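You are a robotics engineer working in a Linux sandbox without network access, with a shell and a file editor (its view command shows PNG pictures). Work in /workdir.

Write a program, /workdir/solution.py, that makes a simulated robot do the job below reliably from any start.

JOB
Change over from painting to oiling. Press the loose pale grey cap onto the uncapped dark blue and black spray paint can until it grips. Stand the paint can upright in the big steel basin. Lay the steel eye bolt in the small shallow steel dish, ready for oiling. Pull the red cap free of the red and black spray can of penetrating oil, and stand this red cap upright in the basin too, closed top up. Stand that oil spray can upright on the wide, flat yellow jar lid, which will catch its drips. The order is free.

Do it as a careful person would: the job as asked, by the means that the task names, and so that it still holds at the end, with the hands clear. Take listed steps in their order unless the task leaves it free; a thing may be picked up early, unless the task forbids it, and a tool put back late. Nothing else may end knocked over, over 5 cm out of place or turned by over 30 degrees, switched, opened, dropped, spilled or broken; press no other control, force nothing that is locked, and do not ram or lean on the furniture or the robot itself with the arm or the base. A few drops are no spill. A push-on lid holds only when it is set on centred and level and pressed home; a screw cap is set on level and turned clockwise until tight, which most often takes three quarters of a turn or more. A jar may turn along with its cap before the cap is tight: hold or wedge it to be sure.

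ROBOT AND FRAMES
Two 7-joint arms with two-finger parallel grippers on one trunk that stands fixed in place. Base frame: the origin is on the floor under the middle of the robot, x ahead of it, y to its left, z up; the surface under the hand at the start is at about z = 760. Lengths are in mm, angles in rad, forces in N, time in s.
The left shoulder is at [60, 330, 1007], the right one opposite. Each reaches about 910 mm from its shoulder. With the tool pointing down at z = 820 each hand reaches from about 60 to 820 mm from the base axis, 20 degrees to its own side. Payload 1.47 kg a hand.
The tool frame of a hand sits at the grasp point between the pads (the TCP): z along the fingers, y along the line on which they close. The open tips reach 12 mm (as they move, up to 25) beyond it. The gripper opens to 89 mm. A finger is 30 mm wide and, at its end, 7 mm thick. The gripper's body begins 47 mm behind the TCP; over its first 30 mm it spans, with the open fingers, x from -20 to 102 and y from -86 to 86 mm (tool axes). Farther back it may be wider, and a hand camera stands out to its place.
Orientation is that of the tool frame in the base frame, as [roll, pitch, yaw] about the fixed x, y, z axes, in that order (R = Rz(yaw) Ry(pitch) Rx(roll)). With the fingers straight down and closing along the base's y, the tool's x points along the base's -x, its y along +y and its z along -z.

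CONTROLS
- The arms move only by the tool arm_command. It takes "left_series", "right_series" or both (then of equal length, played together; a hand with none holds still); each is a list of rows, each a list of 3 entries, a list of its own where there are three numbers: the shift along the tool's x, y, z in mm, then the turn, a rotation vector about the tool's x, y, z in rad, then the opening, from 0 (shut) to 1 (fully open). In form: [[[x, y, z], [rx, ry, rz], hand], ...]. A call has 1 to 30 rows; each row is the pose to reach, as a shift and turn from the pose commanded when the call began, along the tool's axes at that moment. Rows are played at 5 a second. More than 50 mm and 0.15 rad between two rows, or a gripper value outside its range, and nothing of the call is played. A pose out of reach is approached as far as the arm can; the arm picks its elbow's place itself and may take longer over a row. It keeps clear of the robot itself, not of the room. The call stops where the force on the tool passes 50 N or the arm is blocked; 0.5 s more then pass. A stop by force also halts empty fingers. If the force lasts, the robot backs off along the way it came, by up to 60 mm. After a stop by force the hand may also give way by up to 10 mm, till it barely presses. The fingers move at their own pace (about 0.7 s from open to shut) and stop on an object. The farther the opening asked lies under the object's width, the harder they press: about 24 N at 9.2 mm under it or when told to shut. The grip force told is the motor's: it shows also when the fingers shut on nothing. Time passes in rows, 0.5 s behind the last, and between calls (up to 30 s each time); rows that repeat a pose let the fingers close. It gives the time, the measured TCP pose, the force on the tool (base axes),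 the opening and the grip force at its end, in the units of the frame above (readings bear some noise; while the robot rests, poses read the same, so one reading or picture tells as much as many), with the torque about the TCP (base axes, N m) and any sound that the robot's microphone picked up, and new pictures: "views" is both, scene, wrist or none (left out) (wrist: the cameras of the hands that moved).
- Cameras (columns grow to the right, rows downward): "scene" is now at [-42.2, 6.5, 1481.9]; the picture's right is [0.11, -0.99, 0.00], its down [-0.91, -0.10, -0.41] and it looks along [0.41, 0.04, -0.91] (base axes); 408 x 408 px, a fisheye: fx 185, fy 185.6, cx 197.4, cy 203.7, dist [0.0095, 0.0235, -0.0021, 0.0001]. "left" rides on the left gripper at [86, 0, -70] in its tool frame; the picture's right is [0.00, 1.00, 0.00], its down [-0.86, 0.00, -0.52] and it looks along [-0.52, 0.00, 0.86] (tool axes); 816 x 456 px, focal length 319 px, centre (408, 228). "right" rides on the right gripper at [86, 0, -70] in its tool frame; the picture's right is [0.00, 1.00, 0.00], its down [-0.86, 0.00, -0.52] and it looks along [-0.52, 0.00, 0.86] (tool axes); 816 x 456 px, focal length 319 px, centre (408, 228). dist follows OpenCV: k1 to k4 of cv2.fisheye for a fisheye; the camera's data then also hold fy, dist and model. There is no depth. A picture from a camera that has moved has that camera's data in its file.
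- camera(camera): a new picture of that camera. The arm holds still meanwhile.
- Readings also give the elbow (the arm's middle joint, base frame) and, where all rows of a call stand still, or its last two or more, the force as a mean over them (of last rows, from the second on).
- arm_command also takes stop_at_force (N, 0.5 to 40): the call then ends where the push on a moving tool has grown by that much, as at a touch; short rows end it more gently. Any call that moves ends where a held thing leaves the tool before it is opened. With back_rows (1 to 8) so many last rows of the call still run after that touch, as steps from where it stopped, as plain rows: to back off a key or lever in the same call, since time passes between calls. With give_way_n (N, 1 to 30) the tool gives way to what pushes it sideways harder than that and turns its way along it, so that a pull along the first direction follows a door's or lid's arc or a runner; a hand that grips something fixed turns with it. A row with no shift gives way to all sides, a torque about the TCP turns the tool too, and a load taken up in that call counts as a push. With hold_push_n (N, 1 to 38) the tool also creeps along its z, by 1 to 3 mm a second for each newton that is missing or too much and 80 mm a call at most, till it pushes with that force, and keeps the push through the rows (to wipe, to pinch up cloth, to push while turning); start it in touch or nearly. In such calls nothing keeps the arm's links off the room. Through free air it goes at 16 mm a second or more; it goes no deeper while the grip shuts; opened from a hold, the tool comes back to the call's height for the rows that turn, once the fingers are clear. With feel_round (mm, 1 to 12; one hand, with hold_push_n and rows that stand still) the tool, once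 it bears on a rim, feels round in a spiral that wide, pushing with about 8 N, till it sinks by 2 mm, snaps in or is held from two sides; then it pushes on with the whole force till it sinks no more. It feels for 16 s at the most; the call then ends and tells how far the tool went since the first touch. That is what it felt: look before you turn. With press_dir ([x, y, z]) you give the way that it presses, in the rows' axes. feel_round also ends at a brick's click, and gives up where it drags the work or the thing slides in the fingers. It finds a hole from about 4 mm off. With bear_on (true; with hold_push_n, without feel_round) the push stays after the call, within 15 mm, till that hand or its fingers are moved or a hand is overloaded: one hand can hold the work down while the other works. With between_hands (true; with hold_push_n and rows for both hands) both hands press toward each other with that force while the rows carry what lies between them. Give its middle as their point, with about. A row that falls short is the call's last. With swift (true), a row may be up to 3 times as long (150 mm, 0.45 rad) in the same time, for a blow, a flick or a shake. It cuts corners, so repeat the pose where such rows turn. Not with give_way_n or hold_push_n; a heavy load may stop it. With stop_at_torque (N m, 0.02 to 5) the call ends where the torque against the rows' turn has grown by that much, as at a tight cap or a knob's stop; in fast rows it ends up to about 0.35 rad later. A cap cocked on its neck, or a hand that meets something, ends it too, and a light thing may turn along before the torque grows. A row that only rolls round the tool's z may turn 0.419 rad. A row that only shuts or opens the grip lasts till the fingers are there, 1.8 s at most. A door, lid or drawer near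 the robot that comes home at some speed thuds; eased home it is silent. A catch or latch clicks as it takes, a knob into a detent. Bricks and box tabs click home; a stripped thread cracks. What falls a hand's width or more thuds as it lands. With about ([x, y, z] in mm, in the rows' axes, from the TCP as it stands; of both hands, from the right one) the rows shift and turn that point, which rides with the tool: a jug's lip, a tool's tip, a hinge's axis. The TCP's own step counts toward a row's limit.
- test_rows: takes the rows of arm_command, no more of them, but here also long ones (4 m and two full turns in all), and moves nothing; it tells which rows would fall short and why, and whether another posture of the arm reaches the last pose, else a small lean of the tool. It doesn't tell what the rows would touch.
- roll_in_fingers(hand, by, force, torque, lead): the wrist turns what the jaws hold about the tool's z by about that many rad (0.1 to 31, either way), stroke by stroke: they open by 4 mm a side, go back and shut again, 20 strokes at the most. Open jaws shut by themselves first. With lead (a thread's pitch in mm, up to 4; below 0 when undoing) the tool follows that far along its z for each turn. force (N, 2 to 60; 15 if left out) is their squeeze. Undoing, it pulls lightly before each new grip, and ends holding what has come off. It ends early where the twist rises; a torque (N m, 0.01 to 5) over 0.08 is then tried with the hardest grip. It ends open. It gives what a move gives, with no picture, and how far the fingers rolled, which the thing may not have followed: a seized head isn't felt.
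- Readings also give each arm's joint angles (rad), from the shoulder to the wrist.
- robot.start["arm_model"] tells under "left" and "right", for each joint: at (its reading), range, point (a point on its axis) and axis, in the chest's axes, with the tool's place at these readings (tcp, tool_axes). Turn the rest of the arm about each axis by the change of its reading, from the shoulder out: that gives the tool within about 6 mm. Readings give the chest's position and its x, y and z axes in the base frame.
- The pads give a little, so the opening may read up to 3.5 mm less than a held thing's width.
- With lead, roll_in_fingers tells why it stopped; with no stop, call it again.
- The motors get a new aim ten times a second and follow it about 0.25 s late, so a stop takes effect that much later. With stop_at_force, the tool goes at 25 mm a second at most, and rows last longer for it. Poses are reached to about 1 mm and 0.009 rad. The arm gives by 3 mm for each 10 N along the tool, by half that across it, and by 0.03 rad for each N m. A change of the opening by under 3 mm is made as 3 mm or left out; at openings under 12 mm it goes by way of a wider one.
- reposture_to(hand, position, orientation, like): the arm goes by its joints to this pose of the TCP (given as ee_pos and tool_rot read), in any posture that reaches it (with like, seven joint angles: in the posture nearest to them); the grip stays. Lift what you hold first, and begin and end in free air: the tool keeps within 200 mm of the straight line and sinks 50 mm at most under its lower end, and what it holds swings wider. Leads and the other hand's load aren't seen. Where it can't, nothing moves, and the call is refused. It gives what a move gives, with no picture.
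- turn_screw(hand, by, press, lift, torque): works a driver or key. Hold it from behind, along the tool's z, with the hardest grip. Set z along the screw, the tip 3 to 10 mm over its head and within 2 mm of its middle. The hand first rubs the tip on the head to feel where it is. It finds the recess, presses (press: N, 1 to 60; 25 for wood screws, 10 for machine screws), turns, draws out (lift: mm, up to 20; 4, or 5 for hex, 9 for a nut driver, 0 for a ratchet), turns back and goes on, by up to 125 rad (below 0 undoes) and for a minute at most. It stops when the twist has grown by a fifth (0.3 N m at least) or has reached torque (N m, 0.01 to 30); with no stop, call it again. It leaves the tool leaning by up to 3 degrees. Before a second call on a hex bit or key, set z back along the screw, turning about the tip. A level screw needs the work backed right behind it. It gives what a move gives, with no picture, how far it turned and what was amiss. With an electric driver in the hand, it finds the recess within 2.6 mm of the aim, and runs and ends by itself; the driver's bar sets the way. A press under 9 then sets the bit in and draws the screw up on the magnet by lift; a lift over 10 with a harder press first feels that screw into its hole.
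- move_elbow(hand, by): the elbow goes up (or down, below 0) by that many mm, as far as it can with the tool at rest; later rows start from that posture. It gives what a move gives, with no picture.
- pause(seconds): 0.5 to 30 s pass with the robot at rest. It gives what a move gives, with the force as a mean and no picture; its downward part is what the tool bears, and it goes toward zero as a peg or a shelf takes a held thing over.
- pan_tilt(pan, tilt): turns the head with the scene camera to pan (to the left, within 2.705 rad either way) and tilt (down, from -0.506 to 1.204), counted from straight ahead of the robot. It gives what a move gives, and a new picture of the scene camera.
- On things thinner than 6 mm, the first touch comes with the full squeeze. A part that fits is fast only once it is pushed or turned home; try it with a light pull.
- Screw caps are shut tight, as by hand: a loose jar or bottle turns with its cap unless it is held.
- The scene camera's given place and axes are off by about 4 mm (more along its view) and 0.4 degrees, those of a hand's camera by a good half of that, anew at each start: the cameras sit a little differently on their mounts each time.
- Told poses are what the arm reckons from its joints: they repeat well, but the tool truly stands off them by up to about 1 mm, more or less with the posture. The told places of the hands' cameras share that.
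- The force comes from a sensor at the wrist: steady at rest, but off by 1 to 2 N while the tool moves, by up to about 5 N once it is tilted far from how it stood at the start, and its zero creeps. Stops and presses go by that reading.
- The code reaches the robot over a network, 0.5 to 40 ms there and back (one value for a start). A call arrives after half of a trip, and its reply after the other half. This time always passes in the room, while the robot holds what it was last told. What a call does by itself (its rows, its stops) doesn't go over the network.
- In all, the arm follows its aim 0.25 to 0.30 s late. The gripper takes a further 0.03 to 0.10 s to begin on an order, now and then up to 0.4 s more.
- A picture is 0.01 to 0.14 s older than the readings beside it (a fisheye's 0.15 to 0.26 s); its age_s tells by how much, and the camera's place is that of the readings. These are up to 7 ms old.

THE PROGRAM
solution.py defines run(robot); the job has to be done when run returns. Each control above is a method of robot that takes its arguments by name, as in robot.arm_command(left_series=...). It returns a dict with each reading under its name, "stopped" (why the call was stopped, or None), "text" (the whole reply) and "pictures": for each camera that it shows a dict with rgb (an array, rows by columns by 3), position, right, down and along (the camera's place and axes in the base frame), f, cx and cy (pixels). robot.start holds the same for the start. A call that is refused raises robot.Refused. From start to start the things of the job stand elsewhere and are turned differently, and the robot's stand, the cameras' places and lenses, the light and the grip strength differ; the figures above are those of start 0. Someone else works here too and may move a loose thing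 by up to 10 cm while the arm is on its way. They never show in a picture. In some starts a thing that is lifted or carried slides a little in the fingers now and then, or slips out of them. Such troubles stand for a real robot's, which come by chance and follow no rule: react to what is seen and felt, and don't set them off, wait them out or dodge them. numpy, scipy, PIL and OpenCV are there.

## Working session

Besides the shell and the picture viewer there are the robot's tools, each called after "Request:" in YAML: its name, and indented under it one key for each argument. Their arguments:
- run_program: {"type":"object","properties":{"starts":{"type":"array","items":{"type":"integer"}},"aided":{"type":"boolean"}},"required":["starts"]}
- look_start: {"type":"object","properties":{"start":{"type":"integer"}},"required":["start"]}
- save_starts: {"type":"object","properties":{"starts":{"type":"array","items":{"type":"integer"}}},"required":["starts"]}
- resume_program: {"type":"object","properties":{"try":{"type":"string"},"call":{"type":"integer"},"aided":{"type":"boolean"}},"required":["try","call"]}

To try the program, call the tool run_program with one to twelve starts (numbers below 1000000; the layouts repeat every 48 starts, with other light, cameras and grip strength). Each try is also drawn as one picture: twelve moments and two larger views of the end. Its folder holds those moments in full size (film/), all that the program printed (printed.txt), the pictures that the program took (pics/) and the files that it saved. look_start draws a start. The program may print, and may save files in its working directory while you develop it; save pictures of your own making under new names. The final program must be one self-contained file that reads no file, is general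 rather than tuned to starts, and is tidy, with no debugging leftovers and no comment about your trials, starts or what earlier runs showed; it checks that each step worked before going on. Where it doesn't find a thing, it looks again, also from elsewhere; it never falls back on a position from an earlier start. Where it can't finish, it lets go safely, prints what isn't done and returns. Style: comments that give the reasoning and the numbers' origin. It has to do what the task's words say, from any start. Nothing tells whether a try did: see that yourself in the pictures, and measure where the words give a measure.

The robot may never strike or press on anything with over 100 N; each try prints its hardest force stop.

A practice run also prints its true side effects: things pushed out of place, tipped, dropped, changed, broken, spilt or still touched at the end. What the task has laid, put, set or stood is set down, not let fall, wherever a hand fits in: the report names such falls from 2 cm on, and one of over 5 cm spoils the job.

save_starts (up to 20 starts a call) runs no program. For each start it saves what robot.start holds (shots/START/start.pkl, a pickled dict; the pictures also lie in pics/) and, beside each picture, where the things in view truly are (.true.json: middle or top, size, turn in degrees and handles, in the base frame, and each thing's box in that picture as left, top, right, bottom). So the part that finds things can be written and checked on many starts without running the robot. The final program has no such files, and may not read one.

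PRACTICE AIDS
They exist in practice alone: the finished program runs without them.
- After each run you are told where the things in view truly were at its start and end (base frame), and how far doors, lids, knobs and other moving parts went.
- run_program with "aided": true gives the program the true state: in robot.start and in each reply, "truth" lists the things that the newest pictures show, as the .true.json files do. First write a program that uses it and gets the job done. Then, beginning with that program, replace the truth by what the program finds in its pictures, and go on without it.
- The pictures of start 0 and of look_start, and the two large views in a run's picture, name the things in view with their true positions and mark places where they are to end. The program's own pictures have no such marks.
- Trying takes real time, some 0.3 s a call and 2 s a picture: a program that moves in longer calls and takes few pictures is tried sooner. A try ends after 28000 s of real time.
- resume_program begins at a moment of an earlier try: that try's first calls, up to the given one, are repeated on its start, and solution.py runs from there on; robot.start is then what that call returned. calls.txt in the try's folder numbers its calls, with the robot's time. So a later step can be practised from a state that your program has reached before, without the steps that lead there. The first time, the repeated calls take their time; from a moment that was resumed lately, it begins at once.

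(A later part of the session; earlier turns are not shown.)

```bash
cd /workdir; cat src/1_things.py src/2_arm.py
```

```text
"""Change over from painting to oiling.

The program keeps a model of where the things of the job are, found by fitting
their known shapes to the pictures of the two hand cameras.  A loop picks the
first part of the job that the model shows as not done, plans it against that
model, and looks again before each grasp and after each release.  So a thing
that was moved, or that slipped from the fingers, is simply found and taken anew.

Lengths are in mm and angles in rad, in the base frame unless said otherwise.
"""
import math
import re
from collections import Counter, namedtuple

import cv2
import numpy as np
from scipy.spatial import ConvexHull, cKDTree
from scipy.spatial.transform import Rotation

BENCH = 760.0  # height of the work surface, from the job's description
UP = np.array([0.0, 0.0, 1.0])
DEG = math.pi / 180


class Trouble(Exception):
    """A step did not go as planned; the job goes on after a fresh look."""


class Changed(Trouble):
    """Something is not where the plan had it; this is no failure, the plan is made anew."""


class Dropped(Trouble):
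    """A load has left the fingers."""

    def __init__(self, kind, arm):
        super().__init__(f"the {kind} slipped from the fingers")
        self.kind, self.arm = kind, arm


class OutOfReach(Trouble):
    """No grasp or no place was found for a thing."""

    def __init__(self, name):
        super().__init__(f"no hand can do that with the {name}")
        self.name = name


def bearing(vector):
    vector = np.asarray(vector)
    return np.arctan2(vector[..., 1], vector[..., 0])


def level(angle):
    """The level unit vector(s) with this bearing."""
    return np.stack([np.cos(angle), np.sin(angle), np.zeros_like(angle)], -1)


def wrap(angle):
    return (angle + np.pi) % (2 * np.pi) - np.pi


def apart(a, b):
    """Distance as seen from above."""
    return np.linalg.norm(np.asarray(a)[..., :2] - np.asarray(b)[..., :2], axis=-1)


def unit(vector):
    return vector / (np.linalg.norm(vector, axis=-1, keepdims=True) + 1e-9)


def square_to(axis):
    """Two unit vectors square to each axis and to each other; the first is level."""
    first = unit(np.cross(axis, UP + [1e-5, 0, 0]))
    return first, np.cross(axis, first)


# ---------------------------------------------------------------------------
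# The things.  Outer sizes are the objects' own; rims, steps and labels were
# measured in close pictures.
# ---------------------------------------------------------------------------

MOST_SLIDE = 42.0  # a thing that slides down by this much is out of the fingers

# radius, length: the cylinder that holds the shape.  grip: where along the axis the
# TCP goes.  carry: how high it is carried over the bench.  floor: the height at which
# things stand on or in it.  walls: for a vessel, (inner radius, height) of its stepped inside.
Shape = namedtuple("Shape", "radius length grip carry floor walls", defaults=(None,) * 4)
SHAPES = {
    # A bare can is held 39 under its nozzle: the palm, 47 behind the TCP, stays off the
    # nozzle and the pads still reach the cylinder below the dome.  Cans are carried so
    # low that the pads are still on the cylinder should one slide down on to the bench.
    "paint can": Shape(33, 179, 140, 15),
    "oil can": Shape(33, 162, 123, 15),
    # A cap is held so high that the tips, up to 25 under the TCP, end above its rim.
    "capped paint can": Shape(33, 199, 179, 20),
    "capped oil can": Shape(33, 176, 159, 20),
    # A cap alone is too light for a slide to be felt, so it must clear things however it hangs.
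    "grey cap": Shape(33, 51, 31, MOST_SLIDE),
    "red cap": Shape(33, 46, 29, MOST_SLIDE),
    # The bolt's foot is the middle of its eye; it is held on the shank beside the eye.
    "eye bolt": Shape(16, 69, 36, 15),
    "yellow lid": Shape(56, 16, floor=16),
    "basin": Shape(116, 75, floor=5, walls=((85, 25), (91, 50), (98, 75))),
    "dish": Shape(75, 42, floor=14, walls=((65, 42),)),
}
CAP_OF = {"paint can": "grey cap", "oil can": "red cap"}
BOLT_RADIUS = 4.0  # of the wire of eye and shank


class Thing:
    """A shape somewhere: the middle of its foot and the unit axis from foot to top."""

    def __init__(self, kind, foot, axis=UP):
        self.kind = kind
        self.shape = SHAPES[kind]
        self.foot = np.array(foot, float)
        self.axis = np.array(axis, float)

    def at(self, height):
        return self.foot + height * self.axis

    @property
    def middle(self):
        return self.at(self.shape.length / 2)

    @property
    def lying(self):
        return abs(self.axis[2]) < 0.5

    @property
    def toppled(self):
        return self.axis[2] < 0.5 and self.kind != "eye bolt"

    @property
    def base(self):
        """The point under its middle, on what it rests on."""
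        if self.kind == "eye bolt":
            return self.at((self.shape.length - self.shape.radius) / 2) - BOLT_RADIUS * UP
        return self.middle - UP * (self.shape.radius if self.lying else self.shape.length / 2)

    def settled(self):
        """The same thing with its axis truly level or plumb."""
        axis = level(bearing(self.axis)) if self.lying else UP * np.sign(self.axis[2])
        return Thing(self.kind, self.middle - axis * self.shape.length / 2, axis)

    def into_tool(self, pose):
        turn = rotation(pose)
        return Thing(self.kind, (self.foot - pose[:3]) @ turn, self.axis @ turn)

    def out_of_tool(self, pose):
        turn = rotation(pose)
        return Thing(self.kind, pose[:3] + turn @ self.foot, turn @ self.axis)

    def points(self):
        """Points on its surface, close enough together to test for collisions."""
        heights = np.linspace(0, self.shape.length, 2 + int(self.shape.length / 30))
        first, second = square_to(self.axis)
        if self.kind == "eye bolt":
            heights[0] = -self.shape.radius
        radius = BOLT_RADIUS if self.kind == "eye bolt" else self.shape.radius
        angles = np.arange(12)[:, None] * 30 * DEG
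        ring = radius * (np.cos(angles) * first + np.sin(angles) * second)
        return (self.foot + heights[:, None, None] * self.axis + ring).reshape(-1, 3)

    def prisms(self, points):
        """The thing as upright prisms: for each, the points' level distance and its top."""
        radius, length, *_, walls = self.shape
        if walls:
            out = apart(points, self.foot)
            return [(np.maximum(inner - out, out - radius), self.foot[2] + top)
                    for inner, top in walls]
        if not self.lying:
            return [(apart(points, self.middle) - radius,
                     max(self.foot[2], self.at(length)[2]))]
        way = level(bearing(self.axis))
        offset = points - self.middle
        half = np.ptp(self.points() @ way) / 2 + (radius / 2 if self.kind == "eye bolt" else 0)
        beside = np.maximum(abs(offset @ way) - half, abs(offset @ np.cross(UP, way)) - radius)
        return [(beside, self.points()[:, 2].max())]


def clearance(points, things):
    """The least distance between the points (last axis but one) and any of the things."""
    least = np.full(points.shape[:-1], 1e3)
    for thing in things:
        for beside, top in thing.prisms(points):
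            gap = np.hypot(np.maximum(beside, 0), np.maximum(points[..., 2] - top, 0))
            least = np.minimum(least, gap)
    return least.min(-1)


def lift_needed(points, things=(), margin=0, spare=0):
    """How far the points must rise to clear the bench, and by the spare the things within the margin."""
    floor = np.full(points.shape[:-1], BENCH)
    for thing in things:
        for beside, top in thing.prisms(points):
            floor = np.where(beside < margin, np.maximum(floor, top + spare), floor)
    return (floor - points[..., 2]).max(-1)


# ---------------------------------------------------------------------------
# The arms.  A pose is [x, y, z, tilt, lean, heading]: at zero angles the fingers
# point down with the camera on the +x side; heading turns the hand about the
# vertical, lean swings the fingers toward the camera's side, tilt swings them
# sideways.  Without tilt the fingers close along a level line.
# ---------------------------------------------------------------------------

FULL_OPENING = 89.0
FULL_SQUEEZE = 12.0  # asked this far under a thing's width, the grip is at its hardest
FREE_STEP, TURN_STEP = 40.0, 0.13  # a row, safely under its limits of 50 and 0.15
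CARRY_STEP = 18.0  # a row; at this speed a thing that slips is not flung
TRAVEL_HEIGHT = BENCH + 250  # the tips pass 25 over the tallest thing, the capped paint can


def rotation(pose):
    pose = np.asarray(pose, float)
    angles = np.stack([np.pi + pose[..., 3], -pose[..., 4], pose[..., 5]], -1)
    turns = Rotation.from_euler("xyz", angles.reshape(-1, 3)).as_matrix()
    return turns.reshape(pose.shape[:-1] + (3, 3))


def placed(points, poses):
    """Points of the tool frame in the base frame, for each pose."""
    poses = np.asarray(poses)
    return poses[..., None, :3] + points @ np.swapaxes(rotation(poses), -1, -2)


def shifted(poses, by):
    poses = np.array(poses, float)
    poses[..., :3] += by
    return poses


def backed(poses, distance):
    """The poses drawn back along the fingers."""
    return shifted(poses, -distance * rotation(poses)[..., 2])


def between(waypoints, step):
    """Poses along the waypoints, one for each row, without the first."""
    poses = []
    for a, b in zip(waypoints[:-1], waypoints[1:]):
        count = max(np.linalg.norm(b[:3] - a[:3]) / step, abs(b[3:] - a[3:]).sum() / TURN_STEP)
        poses += list(np.linspace(a, b, math.ceil(count) + 1)[1:])
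    return np.array(poses or [waypoints[-1]])


def tip_reach(gap):
    """How far the tips stand beyond the TCP (measured by touching the bench)."""
    return np.interp(gap, [25, 45, 66, 89], [25.0, 23.6, 19.6, 12.3])


def box(xs, ys, zs):
    return np.stack(np.meshgrid(xs, ys, zs), -1).reshape(-1, 3).astype(float)


def hand_points(gap):
    """The hand's outline in the tool frame, measured with the other hand's camera."""
    tip, half = tip_reach(gap), gap / 2
    knuckle = np.interp(gap, [30, 66, 89], [66, 80, 86]), np.interp(gap, [30, 89], [-48, -70])
    side = np.vstack([
        box([-15, 15], [half, half + 7], [tip]),
        box([-15, 15], [half + 13], [tip - 12, tip - 30, tip - 48]),
        box([0], [knuckle[0]], [knuckle[1]]),
        box([0], [(knuckle[0] + half + 13) / 2], [(knuckle[1] + tip - 48) / 2]),
        box([-25, 25], [17, 52], [-47]),
        box([-36, 36], [20, 48], [-85, -120, -150]),
        box([-58], [18], [-84, -122]),
        box([-33, 33], [22], [-185]),
        box([0], [45], [-185]),
        np.array([[98, 14, -69], [111, 14, -87], [75, 14, -83], [88, 14, -101], [60, 5, -111]]),
    ])
    return np.vstack([side, side * [1, -1, 1]])


class Chain:
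    """One arm's kinematics, from the model that the robot gives; works on many poses at once."""

    LIMIT_MARGIN = 0.12  # kept from each joint's stops
    LEAST_BEND = 0.8  # the elbow is straight at 0.4, where the arm no longer follows well
    # A wrist bent farther back than this does not straighten on the way out: the
    # forearm rolls over instead, and in that posture the arm reaches less far.
    LEAST_PITCH = -0.15

    def __init__(self, start, side):
        model, chest = start["arm_model"][side], np.array(start["chest position"])
        self.at = np.array(model["at"])
        self.points, self.axes = np.array(model["point"]) + chest, unit(np.array(model["axis"]))
        self.tcp, self.tool = np.array(model["tcp"]) + chest, np.array(model["tool_axes"]).T
        self.low, self.high = np.array(model["range"]).T + [[self.LIMIT_MARGIN], [-self.LIMIT_MARGIN]]
        self.low[3] = self.LEAST_BEND
        self.shoulder = self.points[0]
        self.sense = self.axes[0, 2]  # the two arms count their rolling joints opposite ways

    def forward(self, joints):
        turn, shift = np.tile(np.eye(3), (len(joints), 1, 1)), np.zeros((len(joints), 3))
        points, axes = [], []
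        for point, axis, angle in zip(self.points, self.axes, (joints - self.at).T):
            points.append(turn @ point + shift)
            axes.append(turn @ axis)
            turn = turn @ Rotation.from_rotvec(angle[:, None] * axis).as_matrix()
            shift = points[-1] - turn @ point
        return turn @ self.tcp + shift, turn @ self.tool, np.stack(points, 1), np.stack(axes, 1)

    def outward(self, places):
        return bearing(np.asarray(places)[..., :3] - self.shoulder)

    def solve(self, poses, wrist_up=False, slack=1.2):
        """Joint angles for the poses, elbow up, and whether each pose is reached within the slack.

        With wrist_up the forearm is rolled so that the wrist rides above a level hand.
        """
        poses = np.atleast_2d(poses)
        outward = self.outward(poses)
        joints = np.tile([0, 0.3, 0, 1.9, 0, 0, 0], (len(poses), 1))  # first guess: half stretched out
        joints[:, 0] = self.sense * outward
        joints[:, 5] = 0.9 - poses[:, 4] * np.cos(poses[:, 5] - outward)
        joints[:, 6] = self.sense * (outward - poses[:, 5])
        if wrist_up:
            joints[:, [1, 4, 5, 6]] = 0.6, 1.7, 1.3, -2.6
        joints = np.clip(joints, self.low, self.high)
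        wanted = rotation(poses)
        for _ in range(30):  # damped least squares; 300 mm count as much as one radian
            tcp, tool, points, axes = self.forward(joints)
            twist = Rotation.from_matrix(wanted @ np.swapaxes(tool, 1, 2)).as_rotvec()
            error = np.hstack([(poses[:, :3] - tcp) / 300, twist])
            reached = np.linalg.norm(error, axis=1) < slack / 300
            if reached.all():
                break
            rates = np.concatenate([np.cross(axes, tcp[:, None] - points) / 300, axes], 2)
            normal = np.swapaxes(rates, 1, 2) @ rates + 0.003 * np.eye(6)
            step = (rates @ np.linalg.solve(normal, error[..., None]))[..., 0]
            step /= np.maximum(1, abs(step).max(1, keepdims=True) / 0.35)
            joints = np.clip(joints + step, self.low, self.high)
        return joints, reached

    def wrist_points(self, joints):
        """The underside of the wrist and the forearm, which are about 50 in radius."""
        points = self.forward(joints)[2]
        elbow, wrist, flange = points[:, 3], points[:, 4], points[:, 6]
        spine = np.stack([wrist + (flange - wrist) / 2, wrist, wrist + (elbow - wrist) / 4], 1)
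        skin = 50 * unit(np.vstack([box([-1, 0, 1], [-1, 0, 1], [-1]), box([-1, 1], [-1, 1], [0])]))
        return (spine[:, :, None] + skin).reshape(len(joints), -1, 3)


class Arm:
    """One arm: moves it by absolute poses and keeps track of what it holds."""

    def __init__(self, robot, side, readings):
        self.robot, self.side, self.readings = robot, side, readings
        self.chain = Chain(robot.start, side)
        self.pose = np.zeros(6)  # the commanded pose, from which a call's rows count
        self.pose = self.measured()
        self.opening = FULL_OPENING
        self.load = None  # the held Thing, in the tool frame
        self.tare = 0.0  # the upward force that it read before it took that load
        self.heard = set()  # the sounds that its calls have told of
        self.unreached = []  # poses that it fell short of, whatever the model says
        self.sign = math.copysign(1, self.chain.shoulder[1])  # of y on its own side
        # Parked high and so far to its own side that the other hand may cross over.
        self.home = np.array([420, self.sign * 520, BENCH + 380, 0, 30 * DEG, 0])
        self.parked = False

    def read(self, name):
        return np.array(self.readings[f"{self.side}_{name}"], float)

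    @property
    def gap(self):
        return float(self.read("finger_gap"))

    @property
    def grips(self):
        """Fingers that are told to squeeze stop short only if something is between them."""
        return self.gap >= self.opening + 3

    @property
    def weight(self):
        return self.tare - self.read("contact_force")[2]

    @property
    def bent_back(self):
        return self.read("joint angles")[5] < Chain.LEAST_PITCH

    def measured(self):
        roll, pitch, yaw = self.read("tool_rot")
        heading = self.pose[5] + wrap(yaw - self.pose[5])
        return np.r_[self.read("ee_pos"), wrap(roll - np.pi), -pitch, heading]

    def call(self, control, **arguments):
        try:
            reply = getattr(self.robot, control)(**arguments)
        except self.robot.Refused as refusal:
            raise Trouble(f"the {self.side} arm refused {control}: {refusal}") from None
        self.readings.update(reply)
        for sounds in re.findall(r"heard: ([a-z, ]*)", reply["text"]):
            self.heard.update(re.findall(r"\w+", sounds))
        return reply

    def play(self, poses, **options):
        """Runs through the poses, one a row.  Returns why it was stopped, if it was."""
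        for first in range(0, len(poses), 22):  # 22 rows turn by less than half a turn
            rows = poses[first:first + 22]
            base = rotation(self.pose)
            shifts = (rows[:, :3] - self.pose[:3]) @ base
            turns = Rotation.from_matrix(base.T @ rotation(rows)).as_rotvec()
            series = [[shift.tolist(), turn.tolist(), self.opening / FULL_OPENING]
                      for shift, turn in zip(shifts, turns)]
            reply = self.call("arm_command", **{f"{self.side}_series": series}, **options)
            self.parked = False
            self.pose = self.measured() if reply["stopped"] else rows[-1].copy()
            if self.load and not self.grips:
                kind, self.load = self.load.kind, None
                raise Dropped(kind, self)
            if reply["stopped"]:
                break
        return reply["stopped"]

    def move(self, *waypoints, within=3.0):
        """Moves through free air, more slowly with a load, and checks that it got there.

        Poses are reached to about 1 and 0.009 rad; three or four times that is a true miss.
        """
        for _ in range(3):
            stopped = self.play(between([self.pose, *waypoints], CARRY_STEP if self.load else FREE_STEP))
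            if stopped:
                raise Trouble(f"the {self.side} arm was stopped: {stopped}")
            miss = self.measured() - self.pose
            if np.linalg.norm(miss[:3]) < within and abs(miss[3:]).max() < 0.025:
                return
            self.pose, waypoints = self.measured(), waypoints[-1:]
        if np.linalg.norm(miss[:3]) > 4 or abs(miss[3:]).max() > 0.04:
            self.unreached.append(waypoints[-1])
            raise Trouble(f"the {self.side} arm fell short of its aim")

    def feel(self, pose, force, step=2.0):
        """Creeps toward the pose; tells whether a touch of this force ended the way."""
        return bool(self.play(between([self.pose, pose], step), stop_at_force=force))

    def set_opening(self, opening):
        self.opening = float(np.clip(opening, 0, FULL_OPENING))
        self.play(self.pose[None])

    def reposture(self, pose, wrist_up=False):
        """Goes to a pose in free air by the joints, into a known posture."""
        joints, _ = self.chain.solve(pose, wrist_up)
        reply = self.call("reposture_to", hand=self.side, position=pose[:3].tolist(),
                          orientation=[wrap(np.pi + pose[3]), -pose[4], wrap(pose[5])],
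                          like=joints[0].tolist())
        self.pose = pose.copy()
        self.parked = False
        if reply["stopped"] or np.linalg.norm(self.measured()[:3] - pose[:3]) > 5:
            self.pose = self.measured()
            raise Trouble(f"the {self.side} arm did not reach its posture")

    def points(self):
        """The hand and its load, in the tool frame."""
        hand = hand_points(self.gap)
        return np.vstack([hand, self.load.points()]) if self.load else hand
```

```bash
cd /workdir; cat src/3_sight.py src/3b_scene.py
```

```text
# ---------------------------------------------------------------------------
# Sight.  Every thing is a body of revolution (the bolt is two), so it shows as
# rings and two side lines.  A guess at its place is scored by how well edges
# run along these in the picture, and by the colours that lie between them.
# ---------------------------------------------------------------------------

# rings: (radius, height, slope); slope is the angle by which the surface that
# must face the camera is turned up from the wall's.  wall: (radius, from, to).
# patches: up to two of (colour, rings that have it).  mouth: a vessel's (radius, height).
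Looks = namedtuple("Looks", "rings wall patches mouth", defaults=(None,))
# score: 0 to 1.  cover: the part of the thing's outline that the picture shows.
Sighting = namedtuple("Sighting", "thing score cover")
ENOUGH_COVER = 0.5
GRAIN = 2.0  # a change of this many levels a pixel may be mere noise


def can_looks(colour, seam):
    """The foot and the label's two edges, then seam, dome, cup and nozzle."""
    rings = [(32.5, 1, -90), (32.5, 14, 0), (32, seam - 4, 0), (31.5, seam - 2, 55), (25.2, seam + 9, 50),
             (16, seam + 16.5, 70), (13, seam + 17, 80), (8, seam + 27.5, 80)]
    band = [(32.5, seam - depth, 0) for depth in (8, 11, 14)]
    dome = [(22, seam + 12, 60), (4, seam + 31, 90)]
    return Looks(rings, (32.5, 2, seam), [(colour, band), ("steel", dome)])


def cap_looks(colour, rim, top):
    skin = [(10, top, 90), (24, top, 90), (33, (rim + top) / 2, 0)]
    return Looks([(33, rim, 0 if rim else -90), (31.6, top - 4, 90)], (32.7, rim + 2, top - 4), [(colour, skin)])


def capped_looks(can, cap):
    return Looks(can.rings[:3] + cap.rings, (32.6, 2, cap.wall[2]), can.patches[:1] + cap.patches)


LOOKS = {
    "paint can": can_looks("blue", 147),
    "oil can": can_looks("red", 130),
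    "capped paint can": capped_looks(can_looks("blue", 147), cap_looks("pale", 147, 199)),
    "capped oil can": capped_looks(can_looks("red", 130), cap_looks("red", 130, 176)),
    "grey cap": cap_looks("pale", 0, 51),
    "red cap": cap_looks("red", 0, 46),
    # A cap as a vessel.  Its mouth is taken too small, to leave out the gloss round a closed top.
    "open grey cap": Looks([(31, 2, 90)], None, [("pale", [(10, 2, 90)])], (29, 51)),
    "open red cap": Looks([(31, 2, 90)], None, [("red", [(10, 2, 90)])], (29, 46)),
    "yellow lid": Looks([(55.5, 1, 0), (55, 15, 90)], None, [("yellow", [(40, 16, 90), (50, 16, 90)])]),
    "basin": Looks([(115.3, 75, 90), (106, 74, 90), (84, 9, 90)], None,
                   [("pale", [(40, 4, 90), (70, 4, 90)])], (106, 74)),
    "dish": Looks([(74, 42, 90), (70, 42, 90), (62, 15, 90)], None,
                  [("pale", [(25, 14, 90), (48, 14, 90)])], (72, 42)),
    "eye": Looks([(16, 0, 90), (8.5, 0, 90)], None, [("bright", [(12.2, 2, 90)])]),
    "shank": Looks([], (3.6, 18, 69), [("bright", [(0, height, 180) for height in range(20, 69, 8)])]),
}


def ramp(value, low, high):
    return np.clip((value - low) / (high - low), 0, 1)


def blur(image, sigma):
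    return cv2.GaussianBlur(image, (0, 0), sigma)


def edge_field(rgb):
    """For each pixel, how clear an edge is (0 to 1) and twice the angle of its normal, as a vector.

    Edges count against the strongest one near by, so exposure does not matter,
    and with the doubled angle the speckles of the bench add up to nothing.
    """
    lab = blur(cv2.cvtColor(rgb, cv2.COLOR_RGB2LAB).astype(np.float32), 1.0)
    across, down = cv2.Sobel(lab, -1, 1, 0) / 8, cv2.Sobel(lab, -1, 0, 1) / 8
    xx, yy, xy = (across ** 2).sum(2), (down ** 2).sum(2), (across * down).sum(2)
    strongest = cv2.dilate(xx + yy, np.ones((3, 3))) + GRAIN ** 2
    return np.dstack([xx - yy, 2 * xy]) / strongest[..., None]


def colour_fields(rgb):
    """For each colour name, how much each pixel is of it (0 to 1); hues are in degrees."""
    hue, saturation, value = cv2.split(cv2.cvtColor(blur(rgb.astype(np.float32), 1.0), cv2.COLOR_RGB2HSV))

    def tinted(middle, half):
        return ramp(abs((hue - middle + 180) % 360 - 180), half + 8, half) * ramp(saturation, 0.3, 0.45)

    around = np.minimum(cv2.medianBlur(value.astype(np.uint8), 61), 1.1 * np.median(value)) + 5.0
    neutral = ramp(saturation, 0.35, 0.22)
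    rough = np.sqrt(blur((value - blur(value, 2.0)) ** 2, 2.0)) / (value + 10)
    return {"red": tinted(358, 10), "yellow": tinted(48, 10), "blue": tinted(220, 14),
            "pale": neutral * ramp(rough, 0.04, 0.02) * ramp(value / np.median(value), 0.7, 1.1),
            "steel": neutral * ramp(value / np.median(value), 0.9, 1.3),
            "bright": neutral * ramp(value / around, 1.1, 1.6)}


class View:
    """One picture of a hand camera."""

    def __init__(self, picture, blinds):
        """blinds: sets of points, the convex outline of each hiding what lies behind it."""
        self.place = np.array(picture["position"], float)
        self.axes = np.array([picture["right"], picture["down"], picture["along"]], float)
        self.focal, self.centre = picture["f"], np.array([picture["cx"], picture["cy"]])
        self.edges = {0: edge_field(picture["rgb"])}
        self.colours = colour_fields(picture["rgb"])
        self.blinds = blinds
        self.hide([])

    def project(self, points):
        """Pixel and depth of points given from the camera's place."""
        local = points @ self.axes.T.astype(points.dtype)
        depth = np.maximum(local[..., 2], 1)
        return local[..., :2] / depth[..., None] * self.focal + self.centre.astype(points.dtype), depth

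    def hide(self, blinds):
        """Sets for each pixel how far one can see; nowhere at the picture's border."""
        self.sight = np.full(self.edges[0].shape[:2], 1e4, np.float32)
        outlines = [self.project(points - self.place) for points in self.blinds + blinds]
        for pixels, depth in sorted(outlines, key=lambda outline: -outline[1].mean()):
            if (depth > 10).sum() > 2:
                hull = cv2.convexHull(pixels[depth > 10].round().astype(np.int32))
                cv2.fillConvexPoly(self.sight, hull, depth.mean())
                cv2.polylines(self.sight, [hull], True, depth.mean(), 7)
        self.sight[[0, 1, -2, -1]] = self.sight[:, [0, 1, -2, -1]] = 0

    def index(self, pixels):
        rows, columns = self.sight.shape
        return (np.clip(pixels[..., 1] + 0.5, 0, rows - 1).astype(np.int32) * columns
                + np.clip(pixels[..., 0] + 0.5, 0, columns - 1).astype(np.int32))

    def evidence(self, name, feet, axes, step):
        """For each guess the sums [edge, points seen, points due], then [colour, points seen] twice.

        step is the spacing of the guesses: edges are smeared so that none falls between two.
        """
        looks = LOOKS[name]
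        feet = (feet - self.place).astype(np.float32)
        axes = np.broadcast_to(axes, feet.shape).astype(np.float32)
        # In a frame turned toward the camera, the camera is `out` from the axis and `up` along it.
        up = -(feet * axes).sum(-1, keepdims=True)
        toward = -feet - up * axes
        out = np.linalg.norm(toward, axis=-1, keepdims=True) + 1e-3
        frame = np.stack([toward / out, np.cross(axes, toward / out), axes], 1)

        def sample(radius, height, slope, angle, corner=False):
            """Surface points, their pixels, how squarely they face the camera, and which are in sight."""
            cos, sin = np.cos(angle), np.sin(angle)
            local = np.stack(np.broadcast_arrays(radius * cos, radius * sin, height), -1)
            points = feet[:, None] + local.astype(np.float32) @ frame
            facing = (np.cos(slope) * (out * cos - radius) + np.sin(slope) * (up - height)) / np.hypot(out, up - height)
            facing = np.where(slope > 3, 1, facing)
            if corner:  # an edge also shows where only the wall beside it faces the camera
                facing = np.maximum(facing, out * cos - radius)
            if looks.mouth:  # what lies inside shows only through the mouth
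                part = (looks.mouth[1] - height) / (up - height)
                x, y = radius * cos * (1 - part) + out * part, radius * sin * (1 - part)
                facing *= (height >= looks.mouth[1]) | (np.hypot(x, y) < looks.mouth[0] - 2)
            pixels, depth = self.project(points)
            index = self.index(pixels)
            return points, pixels, index, facing, (facing > 0) & (depth < self.sight.ravel()[index])

        sums = np.zeros((len(feet), 7), np.float32)
        spread = max(step, 1.2) * self.focal / np.median(np.hypot(out, up - looks.patches[-1][1][0][1])) / 2
        smear = int(2 ** round(math.log2(spread))) if spread > 1 else 0
        if smear not in self.edges:
            self.edges[smear] = blur(self.edges[0], smear) * math.hypot(1, smear / 1.2)
        field = self.edges[smear].reshape(-1, 2)
        spacing = 4.0 if step < 2 else 9.0
        lines = []
        if looks.rings:
            radius, height, slope, angle = round_points(looks.rings, spacing)
            tangent = np.stack([-np.sin(angle), np.cos(angle), 0 * angle], -1).astype(np.float32) @ frame
            lines.append((sample(radius, height, slope, angle, corner=True), tangent))
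        if looks.wall:
            radius, low, high = looks.wall
            height = np.repeat(np.arange(low, high, spacing * min(1, radius / 10)), 2)
            angle = np.arccos(np.minimum(radius / out, 1)) * np.resize([1, -1], len(height))
            lines.append((sample(radius, height, np.where(out > radius, np.pi, 0), angle), axes[:, None]))
        for (points, pixels, index, facing, seen), tangent in lines:
            run = self.project(points + tangent)[0] - pixels
            length = np.linalg.norm(run, axis=-1) + 1e-6
            # A line that runs toward the camera is short in the picture and counts for less.
            weight = np.minimum(1, length * np.linalg.norm(points, axis=-1) / self.focal) * spacing / 4
            x, y = run[..., 0] / length, run[..., 1] / length
            edge = field[index]
            agree = edge[..., 0] * (y * y - x * x) - edge[..., 1] * 2 * x * y
            sums[:, :3] += np.stack([(agree * weight * seen).sum(1), (weight * seen).sum(1),
                                     (weight * (facing > 0)).sum(1)], 1)
        for column, (colour, rings) in zip((3, 5), looks.patches):
            _, _, index, facing, seen = sample(*round_points(rings, 20.0))
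            weight = seen * ramp(facing, 0.2, 0.5)  # at a grazing angle paint mirrors the room
            sums[:, column] = (self.colours[colour].ravel()[index] * weight).sum(1)
            sums[:, column + 1] = weight.sum(1)
        return sums


def round_points(rings, spacing):
    """Radius, height, slope and angle of points round the rings; large rings get them more thinly."""
    rows = []
    for radius, height, slope in rings:
        count = max(1, round(2 * np.pi * math.sqrt(radius * 33) / spacing))
        rows += [(radius, height, slope * DEG, 2 * np.pi * i / count) for i in range(count)]
    return np.array(rows, np.float32).T


def hand_blinds(pose, gap):
    """Each finger, from its tip back to its knuckle."""
    tip, half = tip_reach(gap), gap / 2
    finger = np.vstack([box([-15, 15], [half + 1, half + 7], [tip]),
                        box([-15, 15], [half + 1, half + 14], [tip - 12, tip - 60])])
    link = np.vstack([box([-15, 18], [half + 4, half + 22], [tip - 45]), box([-15, 18], [half, half + 48], [-60])])
    return [placed(part * [1, side, 1], pose) for part in (finger, link) for side in (1, -1)]


def thing_blinds(thing):
    """A vessel hides things only with its wall, which is taken in twelve staves."""
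    if thing.shape.walls:
        rim = thing.shape.radius * level(np.arange(13) * 30 * DEG)
        wall = thing.foot + np.stack([0.75 * rim, 0.95 * rim + thing.shape.length * UP], 1)
        return [wall[i:i + 2].reshape(-1, 3) for i in range(12)]
    return [thing.points()] if thing.shape.radius == 33 else []


def arm_blinds(arm):
    """The hand, its load, and the wrist and forearm, which are about 50 in radius."""
    joints = arm.chain.forward(arm.read("joint angles")[None])[2][0]
    ball = 55 * unit(box([-1, 0, 1], [-1, 0, 1], [-1, 0, 1]))
    links = [np.vstack([joints[a] + ball, joints[b] + ball]) for a, b in ((3, 4), (4, 6))]
    return links + [placed(arm.points(), arm.measured())]


def appraise(views, kind, feet, axes, step):
    """For each guess its score (0 to 1), and the part of its outline that the views show."""
    if kind == "eye bolt":  # any bright line passes for a shank, so the weaker part decides
        eye, shank = appraise(views, "eye", feet, UP, step), appraise(views, "shank", feet, axes, step)
        return 0.8 * np.minimum(eye[0], shank[0]) + 0.1 * (eye[0] + shank[0]), (eye[1] + shank[1]) / 2
    sums = sum(view.evidence(kind, feet, axes, step) for view in views)
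    edge, seen, due = sums.T[:3]
    # A few points agree by chance, so each mean begins with some points that say little.
    tints = ramp((sums[:, 3::2] + 1.2) / (sums[:, 4::2] + 2), -0.1, 0.7)[:, :len(LOOKS[kind].patches)]
    return edge / (seen + 8) * tints.prod(1), seen / (due + 1e-3)


def settle(view, thing, step=4.0):
    """Climbs to the best score near a thing's place, in ever finer steps; one that lies may also turn."""
    if appraise([view], thing.kind, thing.foot[None], thing.axis, step)[1][0] < 0.2:
        return Sighting(thing, 0.0, 0.0)
    span = [0, -1, 1, -2, 2]  # in this order a tie leaves the thing where it is
    grid = box(span, span, span if thing.lying else [0])
    half, best = thing.shape.length / 2, np.zeros(3)
    while step > 0.4:
        for _ in range(3):
            guesses = best + step * grid
            axes = Rotation.from_rotvec(guesses * UP / thing.shape.length).apply(thing.axis)
            feet = thing.middle + guesses * [1, 1, 0] - half * axes
            scores, covers = appraise([view], thing.kind, feet, axes, step)
            index = np.argmax(scores)
            best = guesses[index]
            if abs(grid[index]).max() < 2:
                break
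        step /= 2
    return Sighting(Thing(thing.kind, feet[index], axes[index]), scores[index], covers[index])


def right_way_round(view, cap, believed):
    """A cap looks much the same from both ends, but through its mouth the edge of its floor shows.

    A view that cannot tell leaves the cap pointing along the axis believed so far.
    """
    ray = view.place - cap.middle
    ends = [cap, Thing(cap.kind, cap.at(cap.shape.length), -cap.axis)]
    top_nearer, mouth_nearer = ends if ray @ cap.axis > 0 else ends[::-1]
    edge, seen = view.evidence(f"open {cap.kind}", top_nearer.foot[None], top_nearer.axis, 2.0)[0, :2]
    # From farther off that edge merges with the rim, and from closer by the hand shades it.
    if seen > 12 and 140 < np.linalg.norm(ray) < 260:
        if edge / seen > 0.32:  # a mouth gives 0.35 to 0.95
            return mouth_nearer
        if edge / seen < 0.15:  # a top gives about 0, and up to 0.25 where it gleams
            return top_nearer
    return ends[1] if cap.axis @ believed < -0.5 else cap


# Straight edges of a fully open finger, as pairs of ends in the tool frame: its
# tip, the tip and the far side of its pad, and two stretches of its back.
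FINGER_EDGES = np.array([[[15.0, 51.0, 10.1], [15.0, 45.3, 10.0]],
                         [[11.5, 43.9, 10.6], [-12.5, 43.9, 10.6]],
                         [[-15.0, 43.9, 8.0], [-14.9, 43.9, -24.7]],
                         [[15.0, 51.4, 9.3], [15.0, 51.3, -6.5]],
                         [[15.0, 51.9, -7.6], [15.0, 52.2, -29.0]]])


def mount_error(view, edges, pose):
    """How far the camera sits off its told place, in its own axes, from where the fingers show."""
    ends = placed(np.vstack([FINGER_EDGES, FINGER_EDGES * [1, -1, 1]]), pose) - view.place
    points = np.linspace(ends[:, 0], ends[:, 1], 12)
    x, y = unit(np.diff(view.project(ends)[0], axis=1)[:, 0]).T
    normal = np.stack([y * y - x * x, -2 * x * y], 1)
    best = np.zeros(3)
    for step, reach in (1.2, 9), (0.3, 4):
        guesses = best + step * box(*[np.arange(-reach, reach + 1)] * 3)
        pixels = view.project(points - (guesses @ view.axes)[:, None, None])[0]
        found = blur(edges, 1.5 * step).reshape(-1, 2)[view.index(pixels)]
        best = guesses[np.argmax((found * normal).sum((1, 2, 3)))]
    return best


def peaks(places, scores, count, spacing):
    """Indices of the best scores whose places are at least the spacing apart."""
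    scores, found = scores.copy(), []
    while len(found) < count and scores.max() > 0:
        found.append(np.argmax(scores))
        scores[apart(places, places[found[-1]]) < spacing] = 0
    return found


def hunt(views, kind, places, axes, step):
    """The best sighting of a kind with its middle over one of the places and one of the axes."""
    def scan(kind, feet, axes):
        scores, covers = np.hstack([appraise(views, kind, feet[i:i + 2000], axes[i:i + 2000], step)
                                    for i in range(0, len(feet), 2000)])
        return scores * (covers * len(views) > 0.4)

    best = Sighting(None, 0.0, 0.0)
    if kind == "eye bolt" and len(places):  # the eye looks the same from all sides, so it is sought first
        places = places[peaks(places, scan("eye", places, np.tile(UP, (len(places), 1))), 30, 12)]
    if not len(places):
        return best
    feet, axes = np.repeat(places, len(axes), 0), np.tile(axes, (len(places), 1))
    if kind != "eye bolt":
        feet = feet - axes * [1, 1, 0] * SHAPES[kind].length / 2
    for i in peaks(feet, scan(kind, feet, axes), 6, 25):
        # Each camera is a little off in its own way, so each view is fitted alone.
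        fits = [settle(view, Thing(kind, feet[i], axes[i]), step / 2) for view in views]
        fits = [fit for fit in fits if fit.cover > ENOUGH_COVER]
        if fits and np.mean([fit.score for fit in fits]) > best.score:
            best = max(fits, key=lambda fit: fit.score)._replace(score=np.mean([fit.score for fit in fits]))
    return best


# ---------------------------------------------------------------------------
# The scene: where the things are, as far as the pictures have shown
# ---------------------------------------------------------------------------

# In the order of the search: what others stand on or in comes first, then what hides most.
NAMES = ("basin", "dish", "yellow lid", "oil can", "paint can", "red cap", "grey cap", "eye bolt")
# A thing in plain view scores 0.35 to 0.8, tools and floor that resemble one up to 0.33, bare bench 0.1.
FOUND, KEPT = 0.34, 0.2
CLOSE_DOUBT, FAR_DOUBT = 5.0, 9.0  # the most that a place is off, seen from close by or from high up
NEAR = 130.0  # someone else moves a thing by 100 at the most
ROLL = 300.0  # a thing that falls may bounce and roll this far
IN_REACH = (300, 100), 750  # middle and radius of the area ahead that holds all the hands can reach


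def name_of(kind):
    return kind.removeprefix("capped ")


class Scene:
    def __init__(self, arms):
        self.arms = arms
        self.things = {}  # by name; a held thing is its arm's load instead
        self.doubt = {}  # by how much each place may be off
        self.lost = set()  # not where `things` has them; they count as obstacles there till found
        self.seen = set()  # in the last picture
        self.fallen = {}  # where things slipped from the fingers; only these may have toppled
        self.ground = []  # places that are known to be bench, since a thing stood there
        self.front = 100.0  # no thing is sought nearer to the robot than this
        self.finger_edges = {arm.side: [] for arm in arms}
        self.mount = {arm.side: np.zeros(3) for arm in arms}

    def known(self, but=None):
        return {name: thing for name, thing in self.things.items() if name not in self.lost and name != but}

    def present(self):
        """The kinds of the things that are known or held."""
        return {thing.kind for thing in [*self.known().values(), *(arm.load for arm in self.arms if arm.load)]}

    def missing(self):
        kinds = self.present()
        due = [name for name in NAMES if name not in CAP_OF.values()] + [CAP_OF[k] for k in CAP_OF if k in kinds]
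        return [name for name in NAMES if name in due and name not in map(name_of, kinds)]

    def put(self, thing, doubt=CLOSE_DOUBT):
        name = name_of(thing.kind)
        self.things[name], self.doubt[name] = thing, doubt
        self.lost.discard(name)
        if name != thing.kind:
            self.things.pop(CAP_OF[name], None)
        return name

    def look(self, arm):
        """Takes a picture and brings everything that it shows up to date.  Returns the view."""
        picture = arm.call("camera", camera=arm.side)["pictures"][arm.side]
        pose = arm.measured()
        other, = (other for other in self.arms if other is not arm)
        view = View(picture, hand_blinds(pose, arm.gap) + arm_blinds(other))
        # The open fingers stay put in the picture while the rest changes, so a few pictures add up.
        edges = self.finger_edges[arm.side]
        if len(edges) < 5 and arm.gap > FULL_OPENING - 1:
            edges.append(view.edges[0])
            self.mount[arm.side] = mount_error(view, sum(edges), pose)
        view.place += self.mount[arm.side] @ view.axes
        if arm.load:
            view.blinds.append(arm.load.out_of_tool(pose).points())
        self.seen = {name for name in NAMES if name in self.things and self.follow(view, name)}
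        return view

    def follow(self, view, name):
        """Fits a thing at its last place, or else near by.  Tells whether the view shows it."""
        old = self.things[name]
        self.hide([view], name)
        fit, moved = settle(view, old, 1.0), settle(view, old, 4.0)
        if moved.score > 1.1 * fit.score:
            fit = moved
        if fit.cover < 0.3:  # too little of it is in sight to tell anything
            return False
        if fit.score < FOUND:
            near = self.find([view], name, old.middle, NEAR)
            fit = near if near.score > max(FOUND, 1.3 * fit.score) else fit
        if fit.score < KEPT:
            if fit.cover > 0.6:  # it would have shown, so it is gone
                self.lost.add(name)
            return False
        # A ray is off by up to 0.012 rad, which along the bench is the more the
        # flatter it runs; and a short arc fits less well than a whole outline.
        ray = old.middle - view.place
        doubt = max(CLOSE_DOUBT, 0.012 * (ray @ ray) / max(-ray[2], 1)) + 3 * (fit.cover < ENOUGH_COVER)
        thing = fit.thing
        unmoved = thing.kind == old.kind and np.linalg.norm(thing.foot - old.foot) < 1.6 * doubt
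        if unmoved and doubt > self.doubt[name]:  # a poorer view confirms the place, but does not better it
            thing, doubt = old, self.doubt[name]
        if name in self.fallen and name in CAP_OF.values():
            thing = right_way_round(view, thing, old.axis)
        self.put(thing, doubt)
        return True

    def hide(self, views, name):
        blinds = [blind for thing in self.known(but=name).values() for blind in thing_blinds(thing)]
        for view in views:
            view.hide(blinds)

    def places(self, name, around, radius, step):
        """A grid of the places where a thing could stand: on the bench, the lid or a vessel's floor."""
        span = np.arange(-radius, radius, step)
        grid = box(around[0] + span, around[1] + span, [BENCH])
        grid = grid[(apart(grid, around) < radius) & (grid[:, 0] > self.front)]
        shape = SHAPES[name]
        for other in self.known(but=name).values():
            distance = apart(grid, other.middle)
            if other.shape.floor and not shape.floor:
                grid[distance < other.shape.radius, 2] = BENCH + other.shape.floor
            elif bool(other.shape.floor) == bool(shape.floor) and other.kind != "eye bolt":
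                grid = grid[distance > other.shape.radius + shape.radius - 15]
        return grid

    def find(self, views, name, around, radius, toppled=False):
        """The best sighting of a thing within the radius, in any of its states."""
        self.hide(views, name)
        if name == "eye bolt":
            places = self.places(name, around, radius, 4.0) + BOLT_RADIUS * UP
            return hunt(views, name, places, level(np.arange(36) * 10 * DEG), 4.0)
        kinds, found = [name], []
        if name in CAP_OF and CAP_OF[name] not in self.present():  # its cap may be on it
            kinds.append(f"capped {name}")
        for kind in kinds:
            states = [(0, UP[None], 8.0)]  # the foot's height, the axes and the grid's step
            if toppled:
                states.append((SHAPES[kind].radius, level(np.arange(24) * 15 * DEG), 12.0))
            if toppled and kind in CAP_OF.values():
                states.append((SHAPES[kind].length, -UP[None], 8.0))
            found += [hunt(views, kind, self.places(name, around, radius, step) + height * UP, axes, step)
                      for height, axes, step in states]
        return max(found, key=lambda sighting: sighting.score)

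    def search(self, views):
        """Seeks what is missing: where it fell, if it did, and else all over the area within reach."""
        for name in NAMES:
            areas = [(self.fallen[name], ROLL, True)] if name in self.fallen else []
            for area in areas + [IN_REACH]:
                if name in self.missing():
                    best = self.find(views, name, *area)
                    if best.score > FOUND:
                        self.put(best.thing, FAR_DOUBT)
                        self.ground += list(best.thing.points()[:, :2])
        if not self.missing():  # floor and pedestal show beyond the bench's edge and must not pass for things
            self.front = np.min(self.ground, 0)[0] - 60
```

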